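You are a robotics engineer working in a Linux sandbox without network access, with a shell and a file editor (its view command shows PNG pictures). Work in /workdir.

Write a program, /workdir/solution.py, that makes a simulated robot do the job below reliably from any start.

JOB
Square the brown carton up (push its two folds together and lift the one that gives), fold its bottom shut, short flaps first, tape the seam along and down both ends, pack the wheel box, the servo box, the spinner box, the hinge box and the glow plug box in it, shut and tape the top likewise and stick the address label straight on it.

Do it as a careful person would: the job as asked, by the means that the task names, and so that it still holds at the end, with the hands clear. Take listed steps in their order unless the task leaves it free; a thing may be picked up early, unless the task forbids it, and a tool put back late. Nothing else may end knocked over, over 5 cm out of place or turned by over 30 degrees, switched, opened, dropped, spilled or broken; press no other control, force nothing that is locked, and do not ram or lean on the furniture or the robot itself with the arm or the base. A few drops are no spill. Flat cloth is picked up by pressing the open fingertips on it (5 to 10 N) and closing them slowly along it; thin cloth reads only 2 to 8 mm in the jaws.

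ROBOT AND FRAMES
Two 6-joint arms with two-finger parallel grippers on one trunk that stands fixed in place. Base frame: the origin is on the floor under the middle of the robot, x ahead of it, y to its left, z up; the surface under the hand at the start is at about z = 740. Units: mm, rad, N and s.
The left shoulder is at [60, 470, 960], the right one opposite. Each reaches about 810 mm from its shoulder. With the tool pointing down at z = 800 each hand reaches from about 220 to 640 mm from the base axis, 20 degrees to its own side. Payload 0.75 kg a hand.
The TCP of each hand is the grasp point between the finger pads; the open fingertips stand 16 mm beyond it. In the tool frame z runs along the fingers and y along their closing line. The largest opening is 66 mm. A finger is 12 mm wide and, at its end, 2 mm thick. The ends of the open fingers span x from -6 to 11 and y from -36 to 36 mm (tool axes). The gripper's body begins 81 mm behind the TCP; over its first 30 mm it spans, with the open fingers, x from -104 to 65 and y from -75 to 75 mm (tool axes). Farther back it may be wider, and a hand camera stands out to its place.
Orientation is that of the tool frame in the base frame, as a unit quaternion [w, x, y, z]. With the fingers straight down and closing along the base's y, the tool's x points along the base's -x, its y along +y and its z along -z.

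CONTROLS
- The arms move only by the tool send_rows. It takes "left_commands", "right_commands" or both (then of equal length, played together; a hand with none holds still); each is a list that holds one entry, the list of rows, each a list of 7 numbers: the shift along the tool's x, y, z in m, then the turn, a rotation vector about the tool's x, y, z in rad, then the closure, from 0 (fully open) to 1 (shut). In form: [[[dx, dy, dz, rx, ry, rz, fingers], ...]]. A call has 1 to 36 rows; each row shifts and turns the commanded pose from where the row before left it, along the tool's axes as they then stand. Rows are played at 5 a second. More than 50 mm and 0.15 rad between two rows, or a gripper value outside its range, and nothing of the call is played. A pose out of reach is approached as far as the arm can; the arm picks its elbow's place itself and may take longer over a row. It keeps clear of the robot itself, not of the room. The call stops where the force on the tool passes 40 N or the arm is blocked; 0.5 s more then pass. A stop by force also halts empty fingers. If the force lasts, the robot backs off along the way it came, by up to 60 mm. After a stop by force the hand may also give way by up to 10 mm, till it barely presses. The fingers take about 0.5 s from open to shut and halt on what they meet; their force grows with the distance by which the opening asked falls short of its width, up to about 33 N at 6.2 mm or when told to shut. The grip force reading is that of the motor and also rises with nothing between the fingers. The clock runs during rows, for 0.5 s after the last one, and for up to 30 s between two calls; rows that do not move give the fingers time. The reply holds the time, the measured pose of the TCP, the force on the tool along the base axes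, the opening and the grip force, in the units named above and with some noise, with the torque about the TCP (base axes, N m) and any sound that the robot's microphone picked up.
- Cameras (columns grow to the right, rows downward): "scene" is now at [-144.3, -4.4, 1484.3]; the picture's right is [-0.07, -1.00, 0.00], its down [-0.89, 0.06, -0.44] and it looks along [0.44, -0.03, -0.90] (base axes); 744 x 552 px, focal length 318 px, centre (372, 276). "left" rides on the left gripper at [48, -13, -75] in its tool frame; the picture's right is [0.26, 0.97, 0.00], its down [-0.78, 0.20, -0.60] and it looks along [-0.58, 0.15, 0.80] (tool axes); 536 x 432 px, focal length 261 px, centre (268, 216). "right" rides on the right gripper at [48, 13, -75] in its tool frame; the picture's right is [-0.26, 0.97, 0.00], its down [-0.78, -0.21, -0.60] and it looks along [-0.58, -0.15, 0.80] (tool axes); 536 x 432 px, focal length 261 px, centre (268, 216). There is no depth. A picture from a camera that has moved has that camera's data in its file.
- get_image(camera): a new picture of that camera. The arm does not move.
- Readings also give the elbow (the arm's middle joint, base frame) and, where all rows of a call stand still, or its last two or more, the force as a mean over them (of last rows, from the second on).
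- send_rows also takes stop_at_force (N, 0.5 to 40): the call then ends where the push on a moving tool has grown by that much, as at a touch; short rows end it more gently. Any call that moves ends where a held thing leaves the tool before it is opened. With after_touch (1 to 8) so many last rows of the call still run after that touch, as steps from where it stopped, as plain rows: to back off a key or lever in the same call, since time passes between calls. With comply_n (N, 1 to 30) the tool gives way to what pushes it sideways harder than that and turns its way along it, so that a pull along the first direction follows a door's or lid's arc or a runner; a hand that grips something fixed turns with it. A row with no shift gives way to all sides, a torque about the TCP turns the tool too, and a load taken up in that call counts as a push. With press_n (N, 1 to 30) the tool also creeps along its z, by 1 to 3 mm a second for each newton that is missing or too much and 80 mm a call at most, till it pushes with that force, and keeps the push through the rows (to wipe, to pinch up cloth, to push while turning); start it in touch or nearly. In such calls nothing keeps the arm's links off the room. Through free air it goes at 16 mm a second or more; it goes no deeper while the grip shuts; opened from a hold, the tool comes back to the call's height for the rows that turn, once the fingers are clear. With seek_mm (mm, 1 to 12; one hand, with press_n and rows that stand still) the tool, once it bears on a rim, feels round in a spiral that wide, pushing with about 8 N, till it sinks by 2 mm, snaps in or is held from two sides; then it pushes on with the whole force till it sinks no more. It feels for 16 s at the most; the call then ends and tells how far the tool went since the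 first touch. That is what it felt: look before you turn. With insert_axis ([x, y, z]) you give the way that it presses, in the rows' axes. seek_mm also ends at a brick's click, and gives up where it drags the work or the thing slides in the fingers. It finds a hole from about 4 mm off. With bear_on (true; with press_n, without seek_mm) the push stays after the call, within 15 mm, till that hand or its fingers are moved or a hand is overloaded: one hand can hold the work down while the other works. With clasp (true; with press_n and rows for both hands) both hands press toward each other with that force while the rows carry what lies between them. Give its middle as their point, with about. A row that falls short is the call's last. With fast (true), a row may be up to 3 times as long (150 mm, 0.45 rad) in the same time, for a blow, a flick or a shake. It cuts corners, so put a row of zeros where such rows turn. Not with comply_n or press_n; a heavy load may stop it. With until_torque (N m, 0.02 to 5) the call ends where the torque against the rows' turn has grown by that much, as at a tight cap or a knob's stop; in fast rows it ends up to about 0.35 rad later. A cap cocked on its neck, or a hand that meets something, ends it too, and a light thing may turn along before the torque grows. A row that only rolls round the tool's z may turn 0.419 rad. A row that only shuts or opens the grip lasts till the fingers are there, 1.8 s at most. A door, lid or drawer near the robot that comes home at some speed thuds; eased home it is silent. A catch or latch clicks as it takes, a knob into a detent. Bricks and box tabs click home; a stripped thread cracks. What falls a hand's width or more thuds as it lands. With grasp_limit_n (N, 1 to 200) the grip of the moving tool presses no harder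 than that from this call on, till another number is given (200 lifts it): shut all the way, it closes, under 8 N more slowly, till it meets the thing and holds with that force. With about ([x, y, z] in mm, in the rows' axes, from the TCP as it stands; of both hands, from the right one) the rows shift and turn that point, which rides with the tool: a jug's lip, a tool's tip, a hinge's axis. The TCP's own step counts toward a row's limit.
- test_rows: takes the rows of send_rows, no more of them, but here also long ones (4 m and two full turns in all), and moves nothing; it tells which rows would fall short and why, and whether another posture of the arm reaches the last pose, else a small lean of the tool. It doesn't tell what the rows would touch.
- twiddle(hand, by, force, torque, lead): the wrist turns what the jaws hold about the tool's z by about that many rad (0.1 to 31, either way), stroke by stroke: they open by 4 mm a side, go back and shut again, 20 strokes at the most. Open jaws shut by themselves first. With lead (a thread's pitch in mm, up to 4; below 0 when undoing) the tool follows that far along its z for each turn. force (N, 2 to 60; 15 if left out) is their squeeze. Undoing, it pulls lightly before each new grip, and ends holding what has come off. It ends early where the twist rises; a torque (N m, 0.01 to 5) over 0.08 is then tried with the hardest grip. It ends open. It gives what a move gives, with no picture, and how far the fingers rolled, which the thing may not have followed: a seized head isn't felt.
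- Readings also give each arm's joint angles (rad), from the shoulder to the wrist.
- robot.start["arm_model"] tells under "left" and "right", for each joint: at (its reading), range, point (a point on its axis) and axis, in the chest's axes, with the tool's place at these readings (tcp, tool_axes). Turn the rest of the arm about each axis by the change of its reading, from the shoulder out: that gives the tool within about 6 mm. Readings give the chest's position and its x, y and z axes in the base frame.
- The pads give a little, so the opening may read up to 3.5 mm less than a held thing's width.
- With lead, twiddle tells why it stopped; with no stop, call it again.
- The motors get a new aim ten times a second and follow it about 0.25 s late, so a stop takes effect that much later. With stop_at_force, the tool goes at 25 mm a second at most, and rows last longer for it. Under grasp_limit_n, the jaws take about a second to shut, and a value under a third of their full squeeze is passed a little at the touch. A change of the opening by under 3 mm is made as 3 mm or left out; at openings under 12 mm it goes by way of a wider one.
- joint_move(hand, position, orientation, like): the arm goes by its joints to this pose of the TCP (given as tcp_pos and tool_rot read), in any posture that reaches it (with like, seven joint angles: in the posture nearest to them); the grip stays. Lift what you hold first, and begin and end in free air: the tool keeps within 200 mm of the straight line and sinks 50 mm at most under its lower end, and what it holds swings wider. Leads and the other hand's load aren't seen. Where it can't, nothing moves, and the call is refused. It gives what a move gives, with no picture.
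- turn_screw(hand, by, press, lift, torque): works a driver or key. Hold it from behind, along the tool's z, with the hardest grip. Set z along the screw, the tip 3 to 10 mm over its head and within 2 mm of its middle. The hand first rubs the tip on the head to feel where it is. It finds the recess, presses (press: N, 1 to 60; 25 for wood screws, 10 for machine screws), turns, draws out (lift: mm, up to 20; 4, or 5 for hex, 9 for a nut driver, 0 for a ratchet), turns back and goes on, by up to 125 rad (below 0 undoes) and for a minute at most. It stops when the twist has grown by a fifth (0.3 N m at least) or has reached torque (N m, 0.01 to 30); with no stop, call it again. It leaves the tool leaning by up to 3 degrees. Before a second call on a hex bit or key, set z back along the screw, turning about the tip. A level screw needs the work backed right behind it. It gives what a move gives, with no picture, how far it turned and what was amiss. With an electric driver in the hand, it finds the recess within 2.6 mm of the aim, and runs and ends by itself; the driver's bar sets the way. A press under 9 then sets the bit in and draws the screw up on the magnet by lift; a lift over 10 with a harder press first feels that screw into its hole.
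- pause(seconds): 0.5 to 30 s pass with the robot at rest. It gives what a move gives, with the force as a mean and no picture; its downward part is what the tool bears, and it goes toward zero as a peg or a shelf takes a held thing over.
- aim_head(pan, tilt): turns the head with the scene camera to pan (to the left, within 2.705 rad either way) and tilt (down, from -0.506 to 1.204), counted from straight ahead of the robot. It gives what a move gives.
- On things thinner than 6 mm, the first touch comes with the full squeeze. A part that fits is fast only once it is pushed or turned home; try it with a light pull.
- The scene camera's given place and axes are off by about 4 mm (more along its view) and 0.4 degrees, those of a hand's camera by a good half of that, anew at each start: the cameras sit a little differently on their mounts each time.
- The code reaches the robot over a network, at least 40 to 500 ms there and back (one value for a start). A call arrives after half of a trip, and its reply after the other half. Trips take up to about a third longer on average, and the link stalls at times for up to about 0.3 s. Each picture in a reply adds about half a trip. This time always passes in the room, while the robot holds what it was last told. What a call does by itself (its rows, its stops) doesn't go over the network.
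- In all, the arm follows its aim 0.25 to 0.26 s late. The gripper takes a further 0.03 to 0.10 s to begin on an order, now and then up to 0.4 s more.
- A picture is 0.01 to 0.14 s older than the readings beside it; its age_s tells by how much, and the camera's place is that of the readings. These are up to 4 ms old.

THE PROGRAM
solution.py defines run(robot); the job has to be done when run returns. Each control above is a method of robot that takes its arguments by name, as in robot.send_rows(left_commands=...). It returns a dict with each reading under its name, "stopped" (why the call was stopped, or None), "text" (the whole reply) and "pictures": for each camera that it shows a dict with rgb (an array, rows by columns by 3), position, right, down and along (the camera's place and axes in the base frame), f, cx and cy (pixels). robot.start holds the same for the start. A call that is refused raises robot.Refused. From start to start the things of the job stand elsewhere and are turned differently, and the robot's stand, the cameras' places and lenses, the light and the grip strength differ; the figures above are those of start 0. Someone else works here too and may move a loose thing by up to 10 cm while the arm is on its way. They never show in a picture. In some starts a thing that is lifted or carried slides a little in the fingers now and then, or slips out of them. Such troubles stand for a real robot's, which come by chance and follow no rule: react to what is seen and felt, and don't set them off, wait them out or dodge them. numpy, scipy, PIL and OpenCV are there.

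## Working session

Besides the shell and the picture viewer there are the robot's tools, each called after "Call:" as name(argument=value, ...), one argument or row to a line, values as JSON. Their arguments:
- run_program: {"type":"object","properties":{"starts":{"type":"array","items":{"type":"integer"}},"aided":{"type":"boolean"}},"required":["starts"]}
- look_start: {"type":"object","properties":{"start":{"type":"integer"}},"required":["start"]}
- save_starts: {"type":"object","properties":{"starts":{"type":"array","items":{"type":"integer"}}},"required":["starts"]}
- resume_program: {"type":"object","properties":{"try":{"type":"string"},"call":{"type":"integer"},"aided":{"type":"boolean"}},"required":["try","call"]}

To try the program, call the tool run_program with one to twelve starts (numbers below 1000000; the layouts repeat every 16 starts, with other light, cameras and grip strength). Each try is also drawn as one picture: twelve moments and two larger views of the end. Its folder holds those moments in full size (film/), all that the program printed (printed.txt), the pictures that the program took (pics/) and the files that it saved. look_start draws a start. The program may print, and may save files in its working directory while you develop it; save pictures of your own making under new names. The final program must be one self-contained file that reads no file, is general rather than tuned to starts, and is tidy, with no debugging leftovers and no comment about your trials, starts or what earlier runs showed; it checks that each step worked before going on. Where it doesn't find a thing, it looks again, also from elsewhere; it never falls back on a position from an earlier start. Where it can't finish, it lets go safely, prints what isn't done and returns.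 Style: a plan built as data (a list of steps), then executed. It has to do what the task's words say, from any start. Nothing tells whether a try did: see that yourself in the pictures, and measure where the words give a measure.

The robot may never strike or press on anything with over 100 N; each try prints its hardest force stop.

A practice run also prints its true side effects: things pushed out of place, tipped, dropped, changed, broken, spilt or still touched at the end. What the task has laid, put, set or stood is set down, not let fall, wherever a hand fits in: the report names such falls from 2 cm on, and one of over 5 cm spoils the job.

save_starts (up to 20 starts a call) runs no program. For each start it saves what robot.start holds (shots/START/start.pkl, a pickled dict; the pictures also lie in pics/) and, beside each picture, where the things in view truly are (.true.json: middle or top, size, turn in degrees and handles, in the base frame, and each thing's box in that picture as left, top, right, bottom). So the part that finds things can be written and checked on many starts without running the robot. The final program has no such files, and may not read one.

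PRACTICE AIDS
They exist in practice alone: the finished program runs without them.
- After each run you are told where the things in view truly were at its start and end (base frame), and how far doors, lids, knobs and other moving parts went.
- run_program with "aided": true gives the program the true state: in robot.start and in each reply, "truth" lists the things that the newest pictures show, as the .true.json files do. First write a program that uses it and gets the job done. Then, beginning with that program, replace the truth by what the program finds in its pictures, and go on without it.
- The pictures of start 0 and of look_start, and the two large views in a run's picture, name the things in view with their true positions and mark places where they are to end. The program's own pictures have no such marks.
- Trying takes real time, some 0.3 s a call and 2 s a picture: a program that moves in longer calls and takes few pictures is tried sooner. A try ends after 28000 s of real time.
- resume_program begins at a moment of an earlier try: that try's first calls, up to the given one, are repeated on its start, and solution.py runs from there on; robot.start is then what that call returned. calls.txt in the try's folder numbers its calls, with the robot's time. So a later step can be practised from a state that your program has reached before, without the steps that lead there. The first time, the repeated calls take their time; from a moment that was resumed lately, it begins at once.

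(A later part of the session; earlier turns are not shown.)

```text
truly, at the start (base frame, mm): brown carton middle [433.0, -78.0, 742.0], turned -78.0 degrees; wheel box middle [517.0, 237.0, 753.0], turned -26.0 degrees; brown carton inside top [389.0, -87.0, 818.0], turned -78.0 degrees; servo box middle [351.0, 334.0, 755.0], turned -36.0 degrees; spinner box middle [432.0, 138.0, 760.0], turned -70.0 degrees; hinge box middle [639.0, 247.0, 750.0], turned 92.0 degrees; glow plug box middle [549.0, 136.0, 751.0], turned 101.0 degrees; address label middle [528.0, -418.0, 815.0], turned -77.0 degrees; brown carton front bottom flap middle [346.0, -96.0, 742.0], turned to 0.0 degrees (shut 90.0, open 0.0); brown carton left bottom flap middle [342.0, -61.0, 748.0], turned to 0.0 degrees (shut 90.0, open 0.0); brown carton back bottom flap middle [376.0, -243.0, 751.0], turned to 0.0 degrees (shut 90.0, open 0.0); brown carton left wall middle [426.0, -43.0, 748.0], turned to 2.0 degrees (shut 90.0, open 0.0); brown carton back wall middle [463.0, -225.0, 751.0], turned to 178.0 degrees (shut 90.0, open 0.0); brown carton left top flap middle [509.0, -26.0, 748.0], turned to 0.0 degrees (shut 90.0, open 0.0); brown carton front top flap middle [520.0, -60.0, 742.0], turned to 0.0 degrees (shut 90.0, open 0.0); brown carton back top flap middle [550.0, -207.0, 751.0], turned to 0.0 degrees (shut 90.0, open 0.0)
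truly, at the end (base frame, mm): brown carton middle [317.0, -150.0, 866.0], turned -39.0 degrees; wheel box middle [517.0, 237.0, 753.0], turned -26.0 degrees; brown carton inside top [365.0, -90.0, 911.0], turned -39.0 degrees; servo box middle [351.0, 334.0, 755.0], turned -36.0 degrees; spinner box middle [452.0, 329.0, 760.0], turned -45.0 degrees; hinge box middle [639.0, 247.0, 750.0], turned 92.0 degrees; glow plug box middle [563.0, 329.0, 751.0], turned 119.0 degrees; address label middle [528.0, -418.0, 815.0], turned -77.0 degrees; brown carton back bottom flap middle [426.0, -42.0, 955.0], turned to 0.1 degrees (shut 90.0, open 0.0); brown carton back top flap middle [426.0, -42.0, 778.0], turned to 0.4 degrees (shut 90.0, open 0.0); brown carton back wall middle [426.0, -42.0, 866.0], turned to 96.7 degrees (shut 90.0, open 0.0); brown carton right bottom flap middle [459.0, -166.0, 951.0], turned to 0.0 degrees (shut 90.0, open 0.0); brown carton front bottom flap middle [317.0, -149.0, 955.0], turned to 0.5 degrees (shut 90.0, open 0.0); brown carton left bottom flap middle [285.0, -25.0, 951.0], turned to 0.0 degrees (shut 90.0, open 0.0); brown carton left top flap middle [285.0, -25.0, 782.0], turned to 0.0 degrees (shut 90.0, open 0.0); brown carton left wall middle [285.0, -25.0, 866.0], turned to 83.3 degrees (shut 90.0, open 0.0)
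truly, parts that move: brown carton front bottom flap turns from 90 (shut) to 0 (open) degrees: 0 at the start, 0 to 0.6 on the way, 0.5 at the end; brown carton left bottom flap turns from 90 (shut) to 0 (open) degrees: 0 at the start, 0 to 0 on the way, 0 at the end; brown carton back bottom flap turns from 90 (shut) to 0 (open) degrees: 0 at the start, -6.4 to 13.8 on the way, 0.1 at the end; brown carton left wall turns from 90 (shut) to 0 (open) degrees: 2 at the start, 2 to 133.4 on the way, 83.3 at the end; brown carton back wall turns from 90 (shut) to 0 (open) degrees: 178 at the start, 46.6 to 178 on the way, 96.7 at the end; brown carton left top flap turns from 90 (shut) to 0 (open) degrees: 0 at the start, 0 to 0 on the way, 0 at the end; brown carton front top flap turns from 90 (shut) to 0 (open) degrees: 0 at the start, 0 to 0 on the way, 0 at the end; brown carton back top flap turns from 90 (shut) to 0 (open) degrees: 0 at the start, 0 to 0.4 on the way, 0.4 at the end

start 117: the program ran to its end; ended at 194 s after 87 calls; force stops 0; side effects: none; picture: runs/110_start117/film.png
truly, at the start (base frame, mm): brown carton middle [363.0, -101.0, 742.0], turned -84.0 degrees; wheel box middle [461.0, 102.0, 753.0], turned -90.0 degrees; brown carton inside top [318.0, -105.0, 818.0], turned -84.0 degrees; servo box middle [334.0, 187.0, 755.0], turned 63.0 degrees; spinner box middle [586.0, 213.0, 760.0], turned 110.0 degrees; hinge box middle [451.0, 233.0, 750.0], turned 142.0 degrees; glow plug box middle [338.0, 284.0, 751.0], turned 50.0 degrees; address label middle [497.0, -424.0, 815.0], turned -90.0 degrees; brown carton back wall middle [378.0, -250.0, 751.0], turned to 178.0 degrees (shut 90.0, open 0.0);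 brown carton back top flap middle [467.0, -240.0, 751.0], turned to 0.0 degrees (shut 90.0, open 0.0); brown carton back bottom flap middle [290.0, -259.0, 751.0], turned to 0.0 degrees (shut 90.0, open 0.0); brown carton left wall middle [359.0, -66.0, 748.0], turned to 2.0 degrees (shut 90.0, open 0.0); brown carton front top flap middle [451.0, -91.0, 742.0], turned to 0.0 degrees (shut 90.0, open 0.0); brown carton front bottom flap middle [274.0, -110.0, 742.0], turned to 0.0 degrees (shut 90.0, open 0.0); brown carton left bottom flap middle [275.0, -75.0, 748.0], turned to 0.0 degrees (shut 90.0, open 0.0); brown carton left top flap middle [444.0, -57.0, 748.0], turned to 0.0 degrees (shut 90.0, open 0.0)
truly, at the end (base frame, mm): brown carton middle [326.0, -145.0, 866.0], turned -40.0 degrees; wheel box middle [511.0, 336.0, 753.0], turned -65.0 degrees; brown carton inside top [376.0, -87.0, 911.0], turned -40.0 degrees; servo box middle [293.0, 370.0, 755.0], turned 86.0 degrees; spinner box middle [586.0, 213.0, 760.0], turned 110.0 degrees; hinge box middle [451.0, 233.0, 750.0], turned 142.0 degrees; glow plug box middle [338.0, 284.0, 751.0], turned 50.0 degrees; address label middle [497.0, -424.0, 815.0], turned -90.0 degrees; brown carton back bottom flap middle [435.0, -38.0, 955.0], turned to 0.6 degrees (shut 90.0, open 0.0); brown carton left top flap middle [296.0, -19.0, 782.0], turned to 0.0 degrees (shut 90.0, open 0.0); brown carton left wall middle [296.0, -19.0, 866.0], turned to 84.6 degrees (shut 90.0, open 0.0); brown carton left bottom flap middle [296.0, -19.0, 951.0], turned to 0.0 degrees (shut 90.0, open 0.0); brown carton right bottom flap middle [466.0, -164.0, 951.0], turned to -0.0 degrees (shut 90.0, open 0.0); brown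 carton front bottom flap middle [326.0, -145.0, 955.0], turned to 0.4 degrees (shut 90.0, open 0.0); brown carton back wall middle [436.0, -38.0, 866.0], turned to 95.4 degrees (shut 90.0, open 0.0); brown carton back top flap middle [435.0, -38.0, 778.0], turned to 1.2 degrees (shut 90.0, open 0.0)
truly, parts that move: brown carton back wall turns from 90 (shut) to 0 (open) degrees: 178 at the start, 45 to 178 on the way, 95.4 at the end; brown carton back top flap turns from 90 (shut) to 0 (open) degrees: 0 at the start, 0 to 1.2 on the way, 1.2 at the end; brown carton back bottom flap turns from 90 (shut) to 0 (open) degrees: 0 at the start, -1.1 to 8.7 on the way, 0.6 at the end; brown carton left wall turns from 90 (shut) to 0 (open) degrees: 2 at the start, 2 to 135 on the way, 84.6 at the end; brown carton front top flap turns from 90 (shut) to 0 (open) degrees: 0 at the start, 0 to 0 on the way, 0 at the end; brown carton front bottom flap turns from 90 (shut) to 0 (open) degrees: 0 at the start, 0 to 0.4 on the way, 0.4 at the end; brown carton left bottom flap turns from 90 (shut) to 0 (open) degrees: 0 at the start, 0 to 0 on the way, 0 at the end; brown carton left top flap turns from 90 (shut) to 0 (open) degrees: 0 at the start, 0 to 0 on the way, 0 at the end

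start 118: the program ran to its end; ended at 292 s after 130 calls; force stops 0; side effects: none; picture: runs/110_start118/film.png
truly, at the start (base frame, mm): brown carton middle [406.0, -128.0, 742.0], turned -71.0 degrees; wheel box middle [417.0, 308.0, 753.0], turned -128.0 degrees; brown carton inside top [364.0, -142.0, 818.0], turned -71.0 degrees; servo box middle [466.0, 155.0, 755.0], turned -146.0 degrees; spinner box middle [543.0, 48.0, 760.0], turned -139.0 degrees; hinge box middle [659.0, 113.0, 750.0], turned 92.0 degrees; glow plug box middle [432.0, 55.0, 751.0], turned 72.0 degrees; address label middle [646.0, -467.0, 815.0], turned -93.0 degrees; brown carton front bottom flap middle [322.0, -157.0, 742.0], turned to 0.0 degrees (shut 90.0, open 0.0); brown carton left bottom flap middle [314.0, -123.0, 748.0], turned to 0.0 degrees (shut 90.0, open 0.0); brown carton left wall middle [394.0, -95.0, 748.0], turned to 2.0 degrees (shut 90.0, open 0.0); brown carton back bottom flap middle [372.0, -298.0, 751.0], turned to 0.0 degrees (shut 90.0, open 0.0); brown carton back wall middle [456.0, -269.0, 751.0], turned to 178.0 degrees (shut 90.0, open 0.0); brown carton left top flap middle [475.0, -66.0, 748.0], turned to 0.0 degrees (shut 90.0, open 0.0); brown carton front top flap middle [490.0, -98.0, 742.0], turned to 0.0 degrees (shut 90.0, open 0.0); brown carton back top flap middle [539.0, -240.0, 751.0], turned to 0.0 degrees (shut 90.0, open 0.0)
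truly, at the end (base frame, mm): brown carton middle [321.0, -156.0, 866.0], turned -38.0 degrees; wheel box middle [417.0, 308.0, 753.0], turned -128.0 degrees; brown carton inside top [369.0, -96.0, 911.0], turned -38.0 degrees; servo box middle [470.0, 234.0, 755.0], turned -136.0 degrees; spinner box middle [587.0, 229.0, 760.0], turned -123.0 degrees; hinge box middle [542.0, 320.0, 750.0], turned 127.0 degrees; glow plug box middle [341.0, 363.0, 751.0], turned 100.0 degrees; address label middle [646.0, -467.0, 815.0], turned -93.0 degrees; brown carton back bottom flap middle [421.0, -40.0, 955.0], turned to 0.2 degrees (shut 90.0, open 0.0); brown carton left top flap middle [283.0, -29.0, 782.0], turned to -0.0 degrees (shut 90.0, open 0.0); brown carton left wall middle [283.0, -29.0, 866.0], turned to 87.4 degrees (shut 90.0, open 0.0); brown carton right bottom flap middle [459.0, -167.0, 951.0], turned to -0.0 degrees (shut 90.0, open 0.0); brown carton back top flap middle [421.0, -39.0, 778.0], turned to -0.6 degrees (shut 90.0, open 0.0); brown carton left bottom flap middle [283.0, -29.0, 951.0], turned to -0.0 degrees (shut 90.0, open 0.0); brown carton back wall middle [421.0, -40.0, 866.0], turned to 92.6 degrees (shut 90.0, open 0.0); brown carton front bottom flap middle [322.0, -156.0, 955.0], turned to 0.7 degrees (shut 90.0, open 0.0)
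truly, parts that move: brown carton front bottom flap turns from 90 (shut) to 0 (open) degrees: 0 at the start, 0 to 0.7 on the way, 0.7 at the end; brown carton left bottom flap turns from 90 (shut) to 0 (open) degrees: 0 at the start, 0 to 0 on the way, -0 at the end; brown carton left wall turns from 90 (shut) to 0 (open) degrees: 2 at the start, 2 to 135 on the way, 87.4 at the end; brown carton back bottom flap turns from 90 (shut) to 0 (open) degrees: 0 at the start, -6.6 to 14 on the way, 0.2 at the end; brown carton back wall turns from 90 (shut) to 0 (open) degrees: 178 at the start, 45 to 178 on the way, 92.6 at the end; brown carton left top flap turns from 90 (shut) to 0 (open) degrees: 0 at the start, 0 to 0 on the way, -0 at the end; brown carton front top flap turns from 90 (shut) to 0 (open) degrees: 0 at the start, 0 to 0 on the way, 0 at the end; brown carton back top flap turns from 90 (shut) to 0 (open) degrees: 0 at the start, -0.6 to 0 on the way, -0.6 at the end

start 119: the program ran to its end; ended at 138 s after 61 calls; force stops 0; side effects: none; picture: runs/110_start119/film.png
truly, at the start (base frame, mm): brown carton middle [420.0, 40.0, 742.0], turned -90.0 degrees; wheel box middle [530.0, 240.0, 753.0], turned 9.0 degrees; brown carton inside top [375.0, 40.0, 818.0], turned -90.0 degrees; servo box middle [312.0, 287.0, 755.0], turned -175.0 degrees; spinner box middle [565.0, 348.0, 760.0], turned -172.0 degrees; hinge box middle [464.0, 398.0, 750.0], turned -10.0 degrees; glow plug box middle [349.0, 394.0, 751.0], turned -132.0 degrees; address label middle [555.0, -325.0, 815.0], turned -90.0 degrees; brown carton back bottom flap middle [331.0, -110.0, 751.0], turned to 0.0 degrees (shut 90.0, open 0.0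); brown carton back wall middle [420.0, -110.0, 751.0], turned to 178.0 degrees (shut 90.0, open 0.0); brown carton front bottom flap middle [331.0, 40.0, 742.0], turned to 0.0 degrees (shut 90.0, open 0.0); brown carton left bottom flap middle [335.0, 75.0, 748.0], turned to 0.0 degrees (shut 90.0, open 0.0); brown carton left wall middle [420.0, 75.0, 748.0], turned to 2.0 degrees (shut 90.0, open 0.0); brown carton back top flap middle [509.0, -110.0, 751.0], turned to 0.0 degrees (shut 90.0, open 0.0); carton leaflet middle [627.0, -15.0, 885.0], turned -90.0 degrees; brown carton front top flap middle [509.0, 40.0, 742.0], turned to 0.0 degrees (shut 90.0, open 0.0)
truly, at the end (base frame, mm): brown carton middle [315.0, -147.0, 866.0], turned -38.0 degrees; wheel box middle [530.0, 240.0, 753.0], turned 9.0 degrees; brown carton inside top [362.0, -87.0, 911.0], turned -38.0 degrees; servo box middle [312.0, 287.0, 755.0], turned -175.0 degrees; spinner box middle [565.0, 348.0, 760.0], turned -172.0 degrees; hinge box middle [464.0, 398.0, 750.0], turned -10.0 degrees; glow plug box middle [349.0, 394.0, 751.0], turned -132.0 degrees; address label middle [555.0, -325.0, 815.0], turned -90.0 degrees; brown carton back bottom flap middle [424.0, -39.0, 955.0], turned to -0.0 degrees (shut 90.0, open 0.0); brown carton right bottom flap middle [458.0, -162.0, 951.0], turned to -0.0 degrees (shut 90.0, open 0.0); brown carton back top flap middle [424.0, -39.0, 778.0], turned to 0.5 degrees (shut 90.0, open 0.0); brown carton back wall middle [424.0, -39.0, 866.0], turned to 97.4 degrees (shut 90.0, open 0.0); brown carton front bottom flap middle [315.0, -147.0, 955.0], turned to 0.0 degrees (shut 90.0, open 0.0); brown carton left bottom flap middle [282.0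, -24.0, 951.0], turned to 0.0 degrees (shut 90.0, open 0.0); brown carton left top flap middle [282.0, -24.0, 782.0], turned to 0.0 degrees (shut 90.0, open 0.0); brown carton left wall middle [282.0, -24.0, 866.0], turned to 82.6 degrees (shut 90.0, open 0.0)
truly, parts that move: brown carton back bottom flap turns from 90 (shut) to 0 (open) degrees: 0 at the start, -5.8 to 13.4 on the way, -0 at the end; brown carton back wall turns from 90 (shut) to 0 (open) degrees: 178 at the start, 46.8 to 178 on the way, 97.4 at the end; brown carton front bottom flap turns from 90 (shut) to 0 (open) degrees: 0 at the start, 0 to 0.1 on the way, 0 at the end; brown carton left bottom flap turns from 90 (shut) to 0 (open) degrees: 0 at the start, 0 to 0 on the way, 0 at the end; brown carton left wall turns from 90 (shut) to 0 (open) degrees: 2 at the start, 2 to 133.2 on the way, 82.6 at the end; brown carton back top flap turns from 90 (shut) to 0 (open) degrees: 0 at the start, 0 to 0.6 on the way, 0.5 at the end; brown carton front top flap turns from 90 (shut) to 0 (open) degrees: 0 at the start, 0 to 0 on the way, 0 at the end; brown carton left top flap turns from 90 (shut) to 0 (open) degrees: 0 at the start, 0 to 0 on the way, 0 at the end

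start 121: the program ran to its end; ended at 153 s after 80 calls; force stops 0; side effects: none; picture: runs/110_start121/film.png
truly, at the start (base frame, mm): wheel box middle [358.0, 232.0, 753.0], turned -45.0 degrees; brown carton inside top [331.0, 45.0, 818.0], turned -91.0 degrees; servo box middle [308.0, 387.0, 755.0], turned 1.0 degrees; spinner box middle [459.0, 314.0, 760.0], turned 55.0 degrees; hinge box middle [395.0, 455.0, 750.0], turned 179.0 degrees; glow plug box middle [613.0, 402.0, 751.0], turned 18.0 degrees; address label middle [553.0, -310.0, 815.0], turned -89.0 degrees; brown carton back wall middle [373.0, -106.0, 751.0], turned to 178.0 degrees (shut 90.0, open 0.0); brown carton back bottom flap middle [284.0, -104.0, 751.0], turned to 0.0 degrees (shut 90.0, open 0.0); brown carton back top flap middle [461.0, -108.0, 751.0], turned to 0.0 degrees (shut 90.0, open 0.0); brown carton front bottom flap middle [287.0, 46.0, 742.0], turned to 0.0 degrees (shut 90.0, open 0.0); brown carton left wall middle [376.0, 79.0, 748.0], turned to 2.0 degrees (shut 90.0, open 0.0); brown carton left bottom flap middle [292.0, 81.0, 748.0], turned to 0.0 degrees (shut 90.0, open 0.0); brown carton front top flap middle [465.0, 42.0, 742.0], turned to 0.0 degrees (shut 90.0, open 0.0); brown carton left top flap middle [461.0, 77.0, 748.0], turned to 0.0 degrees (shut 90.0, open 0.0); carton leaflet middle [627.0, -15.0, 885.0], turned -90.0 degrees
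truly, at the end (base frame, mm): brown carton middle [323.0, -144.0, 866.0], turned -41.0 degrees; wheel box middle [550.0, 273.0, 753.0], turned -28.0 degrees; brown carton inside top [373.0, -86.0, 911.0], turned -41.0 degrees; servo box middle [308.0, 387.0, 755.0], turned 1.0 degrees; spinner box middle [459.0, 314.0, 760.0], turned 55.0 degrees; hinge box middle [395.0, 455.0, 750.0], turned 179.0 degrees; glow plug box middle [613.0, 402.0, 751.0], turned 18.0 degrees; address label middle [553.0, -310.0, 815.0], turned -89.0 degrees; brown carton back bottom flap middle [440.0, -45.0, 955.0], turned to 0.6 degrees (shut 90.0, open 0.0); brown carton right bottom flap middle [466.0, -167.0, 951.0], turned to 0.1 degrees (shut 90.0, open 0.0); brown carton left top flap middle [297.0, -21.0, 782.0], turned to 0.0 degrees (shut 90.0, open 0.0); brown carton left wall middle [297.0, -21.0, 866.0], turned to 80.6 degrees (shut 90.0, open 0.0); brown carton left bottom flap middle [297.0, -21.0, 951.0], turned to 0.0 degrees (shut 90.0, open 0.0); brown carton front bottom flap middle [323.0, -144.0, 955.0], turned to 0.4 degrees (shut 90.0, open 0.0); brown carton back top flap middle [440.0, -45.0, 778.0], turned to 1.2 degrees (shut 90.0, open 0.0); brown carton back wall middle [440.0, -45.0, 866.0], turned to 99.4 degrees (shut 90.0, open 0.0)
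truly, parts that move: brown carton back wall turns from 90 (shut) to 0 (open) degrees: 178 at the start, 47.3 to 178 on the way, 99.4 at the end; brown carton back bottom flap turns from 90 (shut) to 0 (open) degrees: 0 at the start, -0.4 to 8 on the way, 0.6 at the end; brown carton back top flap turns from 90 (shut) to 0 (open) degrees: 0 at the start, 0 to 2.2 on the way, 1.2 at the end; brown carton front bottom flap turns from 90 (shut) to 0 (open) degrees: 0 at the start, 0 to 0.4 on the way, 0.4 at the end; brown carton left wall turns from 90 (shut) to 0 (open) degrees: 2 at the start, 2 to 132.7 on the way, 80.6 at the end; brown carton left bottom flap turns from 90 (shut) to 0 (open) degrees: 0 at the start, 0 to 0 on the way, 0 at the end; brown carton front top flap turns from 90 (shut) to 0 (open) degrees: 0 at the start, 0 to 0 on the way, 0 at the end; brown carton left top flap turns from 90 (shut) to 0 (open) degrees: 0 at the start, 0 to 0 on the way, 0 at the end

start 122: the program ran to its end; ended at 248 s after 112 calls; force stops 0; side effects: none; picture: runs/110_start122/film.png
truly, at the start (base frame, mm): wheel box middle [396.0, 140.0, 753.0], turned 118.0 degrees; brown carton inside top [472.0, -41.0, 818.0], turned -87.0 degrees; servo box middle [444.0, 253.0, 755.0], turned -134.0 degrees; spinner box middle [536.0, 239.0, 760.0], turned 52.0 degrees; hinge box middle [637.0, 283.0, 750.0], turned 144.0 degrees; glow plug box middle [529.0, 126.0, 751.0], turned 36.0 degrees; address label middle [607.0, -408.0, 815.0], turned -101.0 degrees; brown carton back bottom flap middle [436.0, -193.0, 751.0], turned to 0.0 degrees (shut 90.0, open 0.0); brown carton front bottom flap middle [427.0, -44.0, 742.0], turned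 to 0.0 degrees (shut 90.0, open 0.0); brown carton left bottom flap middle [429.0, -8.0, 748.0], turned to 0.0 degrees (shut 90.0, open 0.0); brown carton back wall middle [525.0, -188.0, 751.0], turned to 178.0 degrees (shut 90.0, open 0.0); brown carton left wall middle [514.0, -3.0, 748.0], turned to 2.0 degrees (shut 90.0, open 0.0); brown carton back top flap middle [614.0, -183.0, 751.0], turned to 0.0 degrees (shut 90.0, open 0.0); brown carton left top flap middle [599.0, 2.0, 748.0], turned to 0.0 degrees (shut 90.0, open 0.0); brown carton front top flap middle [605.0, -33.0, 742.0], turned to 0.0 degrees (shut 90.0, open 0.0); carton leaflet middle [727.0, -115.0, 885.0], turned -90.0 degrees
truly, at the end (base frame, mm): brown carton middle [372.0, -140.0, 866.0], turned -38.0 degrees; wheel box middle [388.0, 350.0, 753.0], turned 144.0 degrees; brown carton inside top [419.0, -79.0, 911.0], turned -38.0 degrees; servo box middle [456.0, 416.0, 755.0], turned -112.0 degrees; spinner box middle [540.0, 260.0, 760.0], turned 56.0 degrees; hinge box middle [637.0, 283.0, 750.0], turned 144.0 degrees; glow plug box middle [499.0, 325.0, 751.0], turned 55.0 degrees; address label middle [607.0, -408.0, 815.0], turned -101.0 degrees; brown carton back bottom flap middle [477.0, -28.0, 955.0], turned to 0.4 degrees (shut 90.0, open 0.0); brown carton back top flap middle [477.0, -27.0, 778.0], turned to -0.1 degrees (shut 90.0, open 0.0); brown carton back wall middle [477.0, -28.0, 866.0], turned to 95.5 degrees (shut 90.0, open 0.0); brown carton right bottom flap middle [513.0, -152.0, 951.0], turned to -0.0 degrees (shut 90.0, open 0.0); brown carton left bottom flap middle [336.0, -15.0, 951.0], turned to 0.0 degrees (shut 90.0, open 0.0); brown carton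 front bottom flap middle [372.0, -140.0, 955.0], turned to 0.2 degrees (shut 90.0, open 0.0); brown carton left top flap middle [336.0, -15.0, 782.0], turned to 0.0 degrees (shut 90.0, open 0.0); brown carton left wall middle [336.0, -15.0, 866.0], turned to 84.5 degrees (shut 90.0, open 0.0)
truly, parts that move: brown carton back bottom flap turns from 90 (shut) to 0 (open) degrees: 0 at the start, -5.8 to 12.2 on the way, 0.4 at the end; brown carton front bottom flap turns from 90 (shut) to 0 (open) degrees: 0 at the start, 0 to 0.2 on the way, 0.2 at the end; brown carton left bottom flap turns from 90 (shut) to 0 (open) degrees: 0 at the start, 0 to 0 on the way, 0 at the end; brown carton back wall turns from 90 (shut) to 0 (open) degrees: 178 at the start, 45 to 178 on the way, 95.5 at the end; brown carton left wall turns from 90 (shut) to 0 (open) degrees: 2 at the start, 2 to 135 on the way, 84.5 at the end; brown carton back top flap turns from 90 (shut) to 0 (open) degrees: 0 at the start, -0.1 to 0 on the way, -0.1 at the end; brown carton left top flap turns from 90 (shut) to 0 (open) degrees: 0 at the start, 0 to 0 on the way, 0 at the end; brown carton front top flap turns from 90 (shut) to 0 (open) degrees: 0 at the start, 0 to 0 on the way, 0 at the end

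start 124: the program ran to its end; ended at 153 s after 89 calls; force stops 0; side effects: none; picture: runs/110_start124/film.png
truly, at the start (base frame, mm): brown carton middle [473.0, 3.0, 742.0], turned -93.0 degrees; wheel box middle [507.0, 196.0, 753.0], turned -73.0 degrees; brown carton inside top [428.0, 5.0, 818.0], turned -93.0 degrees; servo box middle [511.0, 380.0, 755.0], turned 103.0 degrees; spinner box middle [401.0, 241.0, 760.0], turned -103.0 degrees; hinge box middle [705.0, 275.0, 750.0], turned -126.0 degrees; glow plug box middle [503.0, 285.0, 751.0], turned -10.0 degrees; address label middle [671.0, -352.0, 815.0], turned -91.0 degrees; brown carton back bottom flap middle [375.0, -141.0, 751.0], turned to 0.0 degrees (shut 90.0, open 0.0); brown carton back wall middle [463.0, -147.0, 751.0], turned to 178.0 degrees (shut 90.0, open 0.0); brown carton front bottom flap middle [384.0, 8.0, 742.0], turned to 0.0 degrees (shut 90.0, open 0.0); brown carton left bottom flap middle [390.0, 43.0, 748.0], turned to 0.0 degrees (shut 90.0, open 0.0); brown carton left wall middle [475.0, 38.0, 748.0], turned to 2.0 degrees (shut 90.0, open 0.0); brown carton back top flap middle [552.0, -152.0, 751.0], turned to 0.0 degrees (shut 90.0, open 0.0); brown carton front top flap middle [561.0, -3.0, 742.0], turned to 0.0 degrees (shut 90.0, open 0.0); brown carton left top flap middle [559.0, 33.0, 748.0], turned to 0.0 degrees (shut 90.0, open 0.0)
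truly, at the end (base frame, mm): brown carton middle [374.0, -141.0, 866.0], turned -38.0 degrees; wheel box middle [387.0, 364.0, 753.0], turned -60.0 degrees; brown carton inside top [421.0, -81.0, 911.0], turned -38.0 degrees; servo box middle [511.0, 380.0, 755.0], turned 103.0 degrees; spinner box middle [431.0, 463.0, 760.0], turned -68.0 degrees; hinge box middle [705.0, 275.0, 750.0], turned -126.0 degrees; glow plug box middle [503.0, 285.0, 751.0], turned -10.0 degrees; address label middle [671.0, -352.0, 815.0], turned -91.0 degrees; brown carton back bottom flap middle [483.0, -33.0, 955.0], turned to 0.5 degrees (shut 90.0, open 0.0); brown carton back top flap middle [483.0, -33.0, 778.0], turned to 0.0 degrees (shut 90.0, open 0.0); brown carton back wall middle [483.0, -33.0, 866.0], turned to 97.7 degrees (shut 90.0, open 0.0); brown carton right bottom flap middle [517.0, -156.0, 951.0], turned to -0.0 degrees (shut 90.0, open 0.0); brown carton front bottom flap middle [374.0, -141.0, 955.0], turned to 0.1 degrees (shut 90.0, open 0.0); brown carton left bottom flap middle [340.0, -19.0, 951.0], turned to 0.0 degrees (shut 90.0, open 0.0); brown carton left top flap middle [340.0, -19.0, 782.0], turned to 0.0 degrees (shut 90.0, open 0.0); brown carton left wall middle [340.0, -19.0, 866.0], turned to 82.3 degrees (shut 90.0, open 0.0)
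truly, parts that move: brown carton back bottom flap turns from 90 (shut) to 0 (open) degrees: 0 at the start, -3.7 to 10.3 on the way, 0.5 at the end; brown carton back wall turns from 90 (shut) to 0 (open) degrees: 178 at the start, 46.8 to 178 on the way, 97.7 at the end; brown carton front bottom flap turns from 90 (shut) to 0 (open) degrees: 0 at the start, 0 to 0.1 on the way, 0.1 at the end; brown carton left bottom flap turns from 90 (shut) to 0 (open) degrees: 0 at the start, 0 to 0 on the way, 0 at the end; brown carton left wall turns from 90 (shut) to 0 (open) degrees: 2 at the start, 2 to 133.2 on the way, 82.3 at the end; brown carton back top flap turns from 90 (shut) to 0 (open) degrees: 0 at the start, 0 to 0 on the way, 0 at the end; brown carton front top flap turns from 90 (shut) to 0 (open) degrees: 0 at the start, 0 to 0 on the way, 0 at the end; brown carton left top flap turns from 90 (shut) to 0 (open) degrees: 0 at the start, 0 to 0 on the way, 0 at the end

start 126: the program ran to its end; ended at 133 s after 64 calls; force stops 0; side effects: none; picture: runs/110_start126/film.png
truly, at the start (base frame, mm): brown carton middle [450.0, 113.0, 742.0], turned -76.0 degrees; wheel box middle [656.0, 260.0, 753.0], turned -4.0 degrees; brown carton inside top [406.0, 102.0, 818.0], turned -76.0 degrees; servo box middle [417.0, 490.0, 755.0], turned -84.0 degrees; spinner box middle [635.0, 359.0, 760.0], turned -164.0 degrees; hinge box middle [528.0, 392.0, 750.0], turned 118.0 degrees; glow plug box middle [485.0, 292.0, 751.0], turned -8.0 degrees; address label middle [654.0, -303.0, 815.0], turned -93.0 degrees; brown carton back bottom flap middle [400.0, -54.0, 751.0], turned to 0.0 degrees (shut 90.0, open 0.0); brown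 carton front bottom flap middle [364.0, 92.0, 742.0], turned to 0.0 degrees (shut 90.0, open 0.0); brown carton back wall middle [486.0, -32.0, 751.0], turned to 178.0 degrees (shut 90.0, open 0.0); brown carton left bottom flap middle [359.0, 127.0, 748.0], turned to 0.0 degrees (shut 90.0, open 0.0); brown carton left wall middle [441.0, 147.0, 748.0], turned to 2.0 degrees (shut 90.0, open 0.0); brown carton back top flap middle [572.0, -10.0, 751.0], turned to 0.0 degrees (shut 90.0, open 0.0); brown carton front top flap middle [536.0, 135.0, 742.0], turned to 0.0 degrees (shut 90.0, open 0.0); brown carton left top flap middle [523.0, 168.0, 748.0], turned to 0.0 degrees (shut 90.0, open 0.0)
truly, at the end (base frame, mm): brown carton middle [373.0, -134.0, 866.0], turned -39.0 degrees; wheel box middle [656.0, 260.0, 753.0], turned -4.0 degrees; brown carton inside top [421.0, -75.0, 911.0], turned -39.0 degrees; servo box middle [417.0, 490.0, 755.0], turned -84.0 degrees; spinner box middle [635.0, 359.0, 760.0], turned -164.0 degrees; hinge box middle [528.0, 392.0, 750.0], turned 118.0 degrees; glow plug box middle [485.0, 292.0, 751.0], turned -8.0 degrees; address label middle [654.0, -303.0, 815.0], turned -93.0 degrees; brown carton back bottom flap middle [485.0, -29.0, 955.0], turned to 0.6 degrees (shut 90.0, open 0.0); brown carton right bottom flap middle [515.0, -153.0, 951.0], turned to -0.0 degrees (shut 90.0, open 0.0); brown carton front bottom flap middle [373.0, -134.0, 955.0], turned to 0.0 degrees (shut 90.0, open 0.0); brown carton left bottom flap middle [343.0, -10.0, 951.0], turned to 0.0 degrees (shut 90.0, open 0.0); brown carton back wall middle [485.0, -29.0, 866.0], turned to 97.8 degrees (shut 90.0, open 0.0); brown carton right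 wall middle [515.0, -153.0, 866.0], turned to 82.2 degrees (shut 90.0, open 0.0); brown carton left top flap middle [343.0, -10.0, 782.0], turned to 0.0 degrees (shut 90.0, open 0.0); brown carton left wall middle [343.0, -10.0, 866.0], turned to 82.2 degrees (shut 90.0, open 0.0)
truly, parts that move: brown carton back bottom flap turns from 90 (shut) to 0 (open) degrees: 0 at the start, -6.6 to 10.1 on the way, 0.6 at the end; brown carton front bottom flap turns from 90 (shut) to 0 (open) degrees: 0 at the start, 0 to 0 on the way, 0 at the end; brown carton back wall turns from 90 (shut) to 0 (open) degrees: 178 at the start, 45.6 to 178 on the way, 97.8 at the end; brown carton left bottom flap turns from 90 (shut) to 0 (open) degrees: 0 at the start, 0 to 0 on the way, 0 at the end; brown carton left wall turns from 90 (shut) to 0 (open) degrees: 2 at the start, 2 to 134.4 on the way, 82.2 at the end; brown carton back top flap turns from 90 (shut) to 0 (open) degrees: 0 at the start, 0 to 0 on the way, 0 at the end; brown carton front top flap turns from 90 (shut) to 0 (open) degrees: 0 at the start, 0 to 0 on the way, 0 at the end; brown carton left top flap turns from 90 (shut) to 0 (open) degrees: 0 at the start, 0 to 0 on the way, 0 at the end

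start 127: the program ran to its end; ended at 161 s after 87 calls; force stops 0; side effects: none; picture: runs/110_start127/film.png
truly, at the start (base frame, mm): brown carton middle [470.0, 90.0, 742.0], turned -90.0 degrees; wheel box middle [593.0, 424.0, 753.0], turned 84.0 degrees; brown carton inside top [425.0, 90.0, 818.0], turned -90.0 degrees; servo box middle [423.0, 299.0, 755.0], turned -132.0 degrees; spinner box middle [333.0, 334.0, 760.0], turned -58.0 degrees; hinge box middle [342.0, 470.0, 750.0], turned 83.0 degrees; glow plug box middle [435.0, 464.0, 751.0], turned 82.0 degrees; address label middle [605.0, -275.0, 815.0], turned -90.0 degrees; brown carton back bottom flap middle [381.0, -60.0, 751.0], turned to 0.0 degrees (shut 90.0, open 0.0); brown carton back wall middle [470.0, -60.0, 751.0], turned to 178.0 degrees (shut 90.0, open 0.0); brown carton front bottom flap middle [381.0, 90.0, 742.0], turned to 0.0 degrees (shut 90.0, open 0.0); brown carton left bottom flap middle [385.0, 125.0, 748.0], turned to 0.0 degrees (shut 90.0, open 0.0); brown carton left wall middle [470.0, 125.0, 748.0], turned to 2.0 degrees (shut 90.0, open 0.0); brown carton back top flap middle [559.0, -60.0, 751.0], turned to 0.0 degrees (shut 90.0, open 0.0); brown carton front top flap middle [559.0, 90.0, 742.0], turned to 0.0 degrees (shut 90.0, open 0.0); carton leaflet middle [677.0, 35.0, 885.0], turned -90.0 degrees
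truly, at the end (base frame, mm): brown carton middle [316.0, -145.0, 866.0], turned -38.0 degrees; wheel box middle [593.0, 424.0, 753.0], turned 84.0 degrees; brown carton inside top [363.0, -84.0, 911.0], turned -38.0 degrees; servo box middle [514.0, 300.0, 755.0], turned -125.0 degrees; spinner box middle [333.0, 334.0, 760.0], turned -58.0 degrees; hinge box middle [342.0, 470.0, 750.0], turned 83.0 degrees; glow plug box middle [435.0, 464.0, 751.0], turned 82.0 degrees; address label middle [605.0, -275.0, 815.0], turned -90.0 degrees; brown carton back bottom flap middle [430.0, -41.0, 955.0], turned to 0.2 degrees (shut 90.0, open 0.0); brown carton right bottom flap middle [461.0, -162.0, 951.0], turned to 0.1 degrees (shut 90.0, open 0.0); brown carton front bottom flap middle [316.0, -144.0, 955.0], turned to 0.5 degrees (shut 90.0, open 0.0); brown carton back wall middle [430.0, -41.0, 866.0], turned to 100.3 degrees (shut 90.0, open 0.0); brown carton left bottom flap middle [285.0, -24.0, 951.0], turned to 0.0 degrees (shut 90.0, open 0.0); brown carton back top flap middle [429.0, -42.0, 778.0], turned to 0.7 degrees (shut 90.0, open 0.0); brown carton right wall middle [461.0, -161.0, 866.0], turned to 79.7 degrees (shut 90.0, open 0.0); brown carton left wall middle [285.0, -24.0, 866.0], turned to 79.7 degrees (shut 90.0, open 0.0)
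truly, parts that move: brown carton back bottom flap turns from 90 (shut) to 0 (open) degrees: 0 at the start, -5.9 to 13.9 on the way, 0.2 at the end; brown carton back wall turns from 90 (shut) to 0 (open) degrees: 178 at the start, 49.4 to 178 on the way, 100.3 at the end; brown carton front bottom flap turns from 90 (shut) to 0 (open) degrees: 0 at the start, 0 to 0.5 on the way, 0.5 at the end; brown carton left bottom flap turns from 90 (shut) to 0 (open) degrees: 0 at the start, 0 to 0 on the way, 0 at the end; brown carton left wall turns from 90 (shut) to 0 (open) degrees: 2 at the start, 2 to 130.6 on the way, 79.7 at the end; brown carton back top flap turns from 90 (shut) to 0 (open) degrees: 0 at the start, 0 to 0.7 on the way, 0.7 at the end; brown carton front top flap turns from 90 (shut) to 0 (open) degrees: 0 at the start, 0 to 0 on the way, 0 at the end; brown carton left top flap turns from 90 (shut) to 0 (open) degrees: 0 at the start, 0 to 0 on the way, 0 at the end
```

```bash
cd /workdir; W=150 tools/over 110; tools/sq2 110; grep -h "carton bottom up" runs/110_*/out.txt; M=1 L=1 W=200 tools/brief 110 112 | sed -n '/== 3/,$p' | cut -c1-200 | head -90
```

```text
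## 110_start112
 [2 make room for] TROUBLE the fingers have missed the glow plug box
 [2 make room for] CHECK FAILED make room for the carton
 [4 stand it bottom] TROUBLE the carton is not to be seen
 [4 stand it bottom] TROUBLE the carton is not to be seen
 [4 stand it bottom] TROUBLE the carton is not to be seen
 [4 stand it bottom] TROUBLE the carton is not to be seen
 [4 stand it bottom] TROUBLE the carton is not to be seen
 [4 stand it bottom] TROUBLE the carton is not to be seen
 [4 stand it bottom] TROUBLE the carton is not to be seen
 [4 stand it bottom]GAVE UP stand it bottom up the carton is not to be seen
## 110_start113
 [4 stand it bottom]END 73 168s
## 110_start115
 [4 stand it bottom]END 77 165s
## 110_start116
 [4 stand it bottom]END 96 195s
## 110_start117
 [4 stand it bottom]END 87 193s
## 110_start118
 [2 make room for] TROUBLE the fingers have missed the hinge box
 [2 make room for] CHECK FAILED make room for the carton
 [4 stand it bottom]END 130 291s
## 110_start119
 [4 stand it bottom]END 61 137s
## 110_start121
 [4 stand it bottom]END 80 153s
## 110_start122
 [4 stand it bottom]END 112 248s
## 110_start124
 [4 stand it bottom]END 89 153s
## 110_start126
 [4 stand it bottom]END 64 133s
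## 110_start127
 [2 make room for] TROUBLE the servo box no longer lies under the fingers
 [2 make room for] CHECK FAILED make room for the carton
 [4 stand it bottom]END 87 161s
110_start112  RF22 R 16.1  9.6  8.2  8.1  8.1             | L -0.9 | push L24 R-18 excess 13
110_start113  RF14 R 16.7  8.6  7.8  6.5                  | L -0.4 | push L22 R-13 excess 12
110_start115  RF12 R 17.7  7.7  5.4  5.4  5.8  6.4  7.4  7.9 | L 0.2 | push L23 R-19 excess 12
110_start116  RF12 R 17.3  8.7  7.7  7.0  7.4  8.2  8.1  8.2  7.6 | L -0.4 | push L23 R-20 excess 12
110_start117  RF15 R 16.3  9.6  9.4  7.9  6.6 10.6        | L -0.3 | push L23 R-14 excess 14
110_start118  RF11 R 16.9  7.6  7.9  7.3  8.0 10.0  9.6 10.1  9.5 | L 0.3 | push L26 R-14 excess 15
110_start119  RF16 R 17.8  8.4  7.3  7.6  7.9  7.2        | L 0.0 | push L23 R-18 excess 11
110_start121  RF12 R 16.7  8.7  8.8  7.3  6.6  6.4  7.0  6.9  6.8 | L 0.3 | push L25 R-21 excess 8
110_start122  RF14 R 16.5  8.5  8.9  7.9  7.3  7.6  8.3  8.1  8.2 | L 0.0 | push L22 R-14 excess 16
110_start124  RF12 R 17.7  8.2  7.2  7.5  7.4  7.6  7.6  7.8  7.3 | L -0.1 | push L23 R-20 excess 15
110_start126  RF11 R 14.9  9.0  9.5  7.1  7.4  8.6  8.1  7.6  8.3 | L 0.2 | push L21 R-17 excess 11
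110_start127  RF11 R 16.0  8.5  7.8  7.2  7.4  7.6  8.1  7.3  8.3 | L 0.1 | push L25 R-23 excess 11
   carton bottom up [376. -96.] az 140 corner 80 [-3.  1.  2. -0.] sup 0.86
   carton bottom up [372. -94.] az 144 corner 84 [-1. -1.  1.  0.] sup 0.91
   carton bottom up [376. -94.] az 142 corner 81 [-2. -1.  1. -0.] sup 0.88
   carton bottom up [384. -92.] az 140 corner 83 [-1.  2.  2. -1.] sup 0.84
   carton bottom up [379. -95.] az 142 corner 86 [-2. -4.  1. -1.] sup 0.86
   carton bottom up [371. -95.] az 142 corner 81 [-1.  1.  1. -1.] sup 0.88
   carton bottom up [380. -94.] az 140 corner 79 [-2.  1.  1. -0.] sup 0.87
   carton bottom up [424. -88.] az 143 corner 83 [-1.  0.  0. -1.] sup 0.84
   carton bottom up [425. -88.] az 142 corner 81 [-3. -0.  0.  0.] sup 0.86
   carton bottom up [429. -81.] az 141 corner 81 [-1.  0.  1. -1.] sup 0.88
   carton bottom up [374. -92.] az 143 corner 78 [-1.  1.  1. -0.] sup 0.86
== 3 square the carton up (call 85, 129s, cpu 26)
 way push_on_the_folds l {facing: -1, skew: 0, offset: 0} cost 6.5 slack 0.43 q5 0.37 q3 1.52 {}
 way push_on_the_folds r {facing: 1, skew: 0, offset: 0} cost 5.4 slack 0.54 q5 0.79 q3 2.41 {own stand: 8}
 m 86 140s l[302 -19 816] e[-1 -3.2 -3.7] 0.4 F[-3 5 2] w0.0 g16 r[307 -429 814] e[2.3 -1.6 1] 0.6 F[1 -1 3] w0.0 g18
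 look v033s 87 bw=178 ftf=0 lbf=0 ltf=0 lw=2 rbf=0 rtf=0 rw=2 ton[302.0, -146.0, 742.0] -88.0 0 ide[258.0, -148.0, 818.0] -88.0 None
 m 88 143s l[302 -19 748] e[-1.1 -3 4.8] 0.5 F[-4 6 9] w0.0 g17 r[307 -429 748] e[3.1 -2.6 3.6] 0.2 F[-11 -3 22] w0.0 g18
 touch -3.1646099109522083
 touch -2.3761010829724682
 m 89 145s l[302 -19 759] e[-4 -0.1 -2.8] 0.5 F[-1 2 2] w0.0 g16 r[307 -429 768] e[2.3 -2.4 -0.3] 0.6 F[-5 1 5] w0.0 g18
 m 90 146s l[302 -23 753] e[-2.8 0 0.1] 0.3 F[-4 5 4] w0.0 g17 r[306 -425 761] e[3.9 -3.2 0.2] 1.0 F[1 -1 4] w0.0 g18
 m 91 147s l[302 -23 753] e[-2.7 -0.2 -0.4] 0.3 F[-2 5 3] w0.0 g16 r[306 -425 760] e[3.1 -1.9 -0.2] 0.8 F[-2 0 3] w0.0 g18
 m 92 149s l[302 -35 753] e[-0.3 2.9 -1.1] 0.6 F[-5 18 10] w0.0 g16 r[306 -413 760] e[5.2 -7 -0.3] 1.3 F[6 -12 -4] w0.0 g18
 m 93 150s l[302 -38 753] e[0.3 4.7 -1.1] 0.9 F[-7 24 12] w0.0 g17 r[306 -410 760] e[6.8 -10.5 -0.3] 1.9 F[4 -18 1] w0.0 g18
 m 94 153s l[302 -34 761] e[-0.4 6.3 -8.9] 1.4 F[5 -4 -5] w0.0 g17 r[305 -371 858] e[3.1 -3.9 1.3] 0.7 F[0 -5 -4] w0.0 g18
 excess 12.768531454258493
 m 95 160s l[302 -40 921] e[4.5 6.4 -8.3] 1.2 F[1 13 -4] w0.0 g16 r[302 -223 900] e[4.5 -5.6 -1.3] 0.9 F[2 -10 3] w0.0 g18
 m 97 180s l[299 74 812] e[-1.5 -0 -1.6] 0.3 F[3 -5 -5] w0.0 g16 r[303 -273 928] e[0.8 0.1 0.3] 0.4 F[-2 1 -5] w0.0 g17
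 look v034s 98 bbf=0 bw=87 lbf=0 ltf=0 lw=92 rbf=0 rtf=0 rw=92 ton[303.0, -139.0, 742.0] -88.0 0 ide[259.0, -140.0, 818.0] -88.0 None
 carton lying [304 -137] az 1 corner 93 [-0 1 -0 0] sup 0.88
== 4 stand it bottom up (call 98, 180s, cpu 28)
 way lift_by_the_flap r {tilt: 25, lag: 10, swerve: 10, facing: -1, dragging: 50} cost 10.1 slack 0.52 q5 0.33 q3 0.88 {}
 m 100 191s r[150 -135 916] e[1.2 1.6 -0.8] 0.6 F[-1 1 2] w43.6 g0
 look v035s 101 bbf=0 bw=87 fbf=0 lbf=0 ltf=0 lw=92 rbf=0 rw=92 ton[303.0, -139.0, 742.0] -88.0 0 ide[259.0, -140.0, 818.0] -88.0 None
 m 102 193s r[194 -126 895] e[-0.5 1.7 0.2] 0.6 F[0 -1 3] w43.6 g0
 m 103 194s r[194 -126 895] e[-0.1 4.2 4.1] 1.4 F[-2 -2 11] w13.0 g23
 m 104 200s r[377 -29 976] e[-3.8 4.7 19.5] 2.8 F[-7 -4 14] w5.8 g23
 m 105 201s r[377 -29 976] e[0.1 0.8 -2.3] 0.3 F[-1 -2 1] w43.6 g0
 m 106 203s r[378 -38 1040] e[-1 0.9 -4.3] 0.6 F[-1 0 -4] w43.6 g1
 look v036s 107 bbf=-13 btf=0 bw=80 fbf=1 lbf=0 ltf=0 lw=100 rbf=0 ton[335.0, -126.0, 844.0] -53.0 55 ide[365.0, -104.0, 924.0] -53.0 None
 m 108 209s l[330 420 1080] e[-1.3 0.8 1] 0.6 F[0 0 -4] w0.0 g17 r[330 -420 1080] e[0.5 0.5 1.5] 0.4 F[7 2 3] w43.6 g0
 look v037s 109 bbf=-12 btf=0 bw=113 fbf=1 lbf=0 lw=66 rbf=0 rw=66 ton[307.0, -171.0, 802.0] -60.0 34
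 m 110 214s r[282 -166 958] e[2.8 -0.4 0.8] 0.7 F[3 0 4] w65.5 g0
 look v038r 111 
 TROUBLE the carton is not to be seen
 way carry_by_the_flaps l {facing: 1, lean: 0, tilt: 0, place: array([344.4, -92 , 2.4])} cost 2.1 slack 0.31 q5 1.65 q3 0.54 {}
 way carry_by_the_flaps r {facing: 1, lean: 0, tilt: 0, place: array([344.4, -92 , 2.4])} cost 1.0 slack 0.56 q5 1.45 q3 1.06 {}
 m 112 219s l[259 -20 1029] e[-0.7 0.8 -0.4] 0.2 F[-6 13 -4] w40.0 g0 r[430 -164 1029] e[0.2 1.3 -1.1] 0.1 F[-8 -7 -5] w39.6 g0
 look v039s 113 bbf=-12 btf=0 bw=122 ftf=1 lbf=-1 ltf=0 lw=57 rw=57 ton[307.0, -166.0, 802.0] -60.0 34
 m 114 222s l[330 420 1080] e[0.6 -1.6 0.8] 0.5 F[5 -1 3] w40.0 g0 r[330 -420 1080] e[1.1 -0.5 3.1] 0.5 F[7 2 4] w39.6 g0
 look v040s 115 bbf=-12 btf=0 bw=122 fbf=1 lbf=-1 lw=57 rbf=0 rw=57 ton[307.0, -166.0, 802.0] -60.0 33
 look v041s 116 bbf=-12 btf=0 bw=122 fbf=1 lbf=-1 lw=57 rbf=0 rw=57 ton[307.0, -166.0, 802.0] -60.0 33
 m 117 227s r[282 -166 958] e[1.4 -0.5 2.3] 0.5 F[2 1 3] w65.5 g0
 look v042r 118 
 TROUBLE the carton is not to be seen
 look v043s 119 bbf=-12 btf=0 bw=122 fbf=1 ftf=1 lbf=-1 ltf=0 lw=57 rw=57 ton[307.0, -166.0, 802.0] -60.0 33
 m 120 232s r[330 -420 1080] e[-2.1 0.8 -0.3] 0.3 F[0 0 -4] w65.5 g0
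 look v044s 121 bbf=-12 btf=0 bw=122 fbf=1 lbf=-1 lw=57 rbf=0 rw=57 ton[307.0, -166.0, 802.0] -61.0 33
 TROUBLE the carton is not to be seen
 way carry_by_the_flaps l {facing: 1, lean: 0, tilt: 0, place: array([344.4, -92 , 2.4])} cost 2.1 slack 0.31 q5 1.65 q3 0.54 {}
 way carry_by_the_flaps r {facing: 1, lean: 0, tilt: 0, place: array([344.4, -92 , 2.4])} cost 1.0 slack 0.56 q5 1.45 q3 1.06 {}
 m 122 237s l[259 -20 1029] e[0.7 0.2 -2.9] 0.3 F[-5 13 -5] w40.0 g0 r[430 -164 1029] e[-2.1 0 -2.2] 0.3 F[-8 -7 -4] w39.6 g0
 look v045s 123 bbf=-12 btf=0 bw=122 ftf=1 lbf=-1 ltf=0 lw=57 rw=57 ton[307.0, -166.0, 802.0] -61.0 33
 m 124 241s l[330 420 1080] e[-3.5 -2.1 2] 0.4 F[5 -1 4] w40.0 g0 r[330 -420 1080] e[-0.1 0.1 0.9] 0.5 F[7 3 3] w39.6 g0
 look v046s 125 bbf=-12 btf=0 bw=122 fbf=1 lbf=-1 lw=57 rbf=0 rw=57 ton[307.0, -166.0, 802.0] -61.0 33
 look v047s 126 bbf=-12 btf=0 bw=122 fbf=1 lbf=-1 lw=57 rbf=0 rw=57 ton[307.0, -166.0, 802.0] -61.0 33
 m 127 245s r[282 -166 958] e[0.2 -1.9 2.5] 0.5 F[1 1 3] w65.5 g0
 look v048r 128 
 TROUBLE the carton is not to be seen
 look v049s 129 bbf=-12 btf=0 bw=122 fbf=1 ftf=1 lbf=-1 ltf=0 lw=57 rw=57 ton[308.0, -166.0, 802.0] -61.0 33
 m 130 251s r[330 -420 1080] e[-3.7 -0.1 -0] 0.4 F[0 0 -4] w65.5 g0
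 look v050s 131 bbf=-12 btf=0 bw=122 fbf=1 lbf=-1 lw=57 rbf=0 rw=57 ton[308.0, -166.0, 802.0] -61.0 33
 TROUBLE the carton is not to be seen
 way carry_by_the_flaps l {facing: 1, lean: 0, tilt: 0, place: array([344.4, -92 , 2.4])} cost 2.1 slack 0.31 q5 1.65 q3 0.54 {}
 way carry_by_the_flaps r {facing: 1, lean: 0, tilt: 0, place: array([344.4, -92 , 2.4])} cost 1.0 slack 0.56 q5 1.45 q3 1.06 {}
 m 132 256s l[259 -20 1029] e[-3.3 0.5 -1.7] 0.2 F[-4 12 -5] w40.0 g0 r[430 -164 1029] e[-2.3 0.7 -1.4] 0.2 F[-8 -7 -4] w39.6 g0
 look v051s 133 bbf=-12 btf=0 bw=122 ftf=1 lbf=-1 ltf=0 lw=57 rw=57 ton[308.0, -166.0, 802.0] -61.0 33
 m 134 259s l[330 420 1080] e[-2.2 -3.2 0.2] 0.5 F[5 -1 3] w40.0 g0 r[330 -420 1080] e[-0.4 -0.4 1.2] 0.5 F[7 1 4] w39.6 g0
 look v052s 135 bbf=-12 btf=0 bw=122 fbf=1 lbf=-1 lw=57 rbf=0 rw=57 ton[308.0, -166.0, 802.0] -61.0 33
 look v053s 136 bbf=-12 btf=0 bw=122 fbf=1 lbf=-1 lw=57 rbf=0 rw=57 ton[308.0, -166.0, 802.0] -61.0 33
 m 137 264s r[282 -166 958] e[1.7 -0.6 2.2] 0.4 F[2 0 3] w65.5 g0
 look v054r 138 
 TROUBLE the carton is not to be seen
 look v055s 139 bbf=-12 btf=0 bw=122 fbf=1 ftf=1 lbf=-1 ltf=0 lw=57 rw=57 ton[308.0, -166.0, 802.0] -61.0 33
 m 140 269s r[330 -420 1080] e[-0.7 -0.6 -0.2] 0.5 F[1 0 -4] w65.5 g0
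 look v056s 141 bbf=-12 btf=0 bw=122 fbf=1 lbf=-1 lw=57 rbf=0 rw=57 ton[308.0, -166.0, 802.0] -61.0 33
 TROUBLE the carton is not to be seen
GAVE UP stand it bottom up the carton is not to be seen
```

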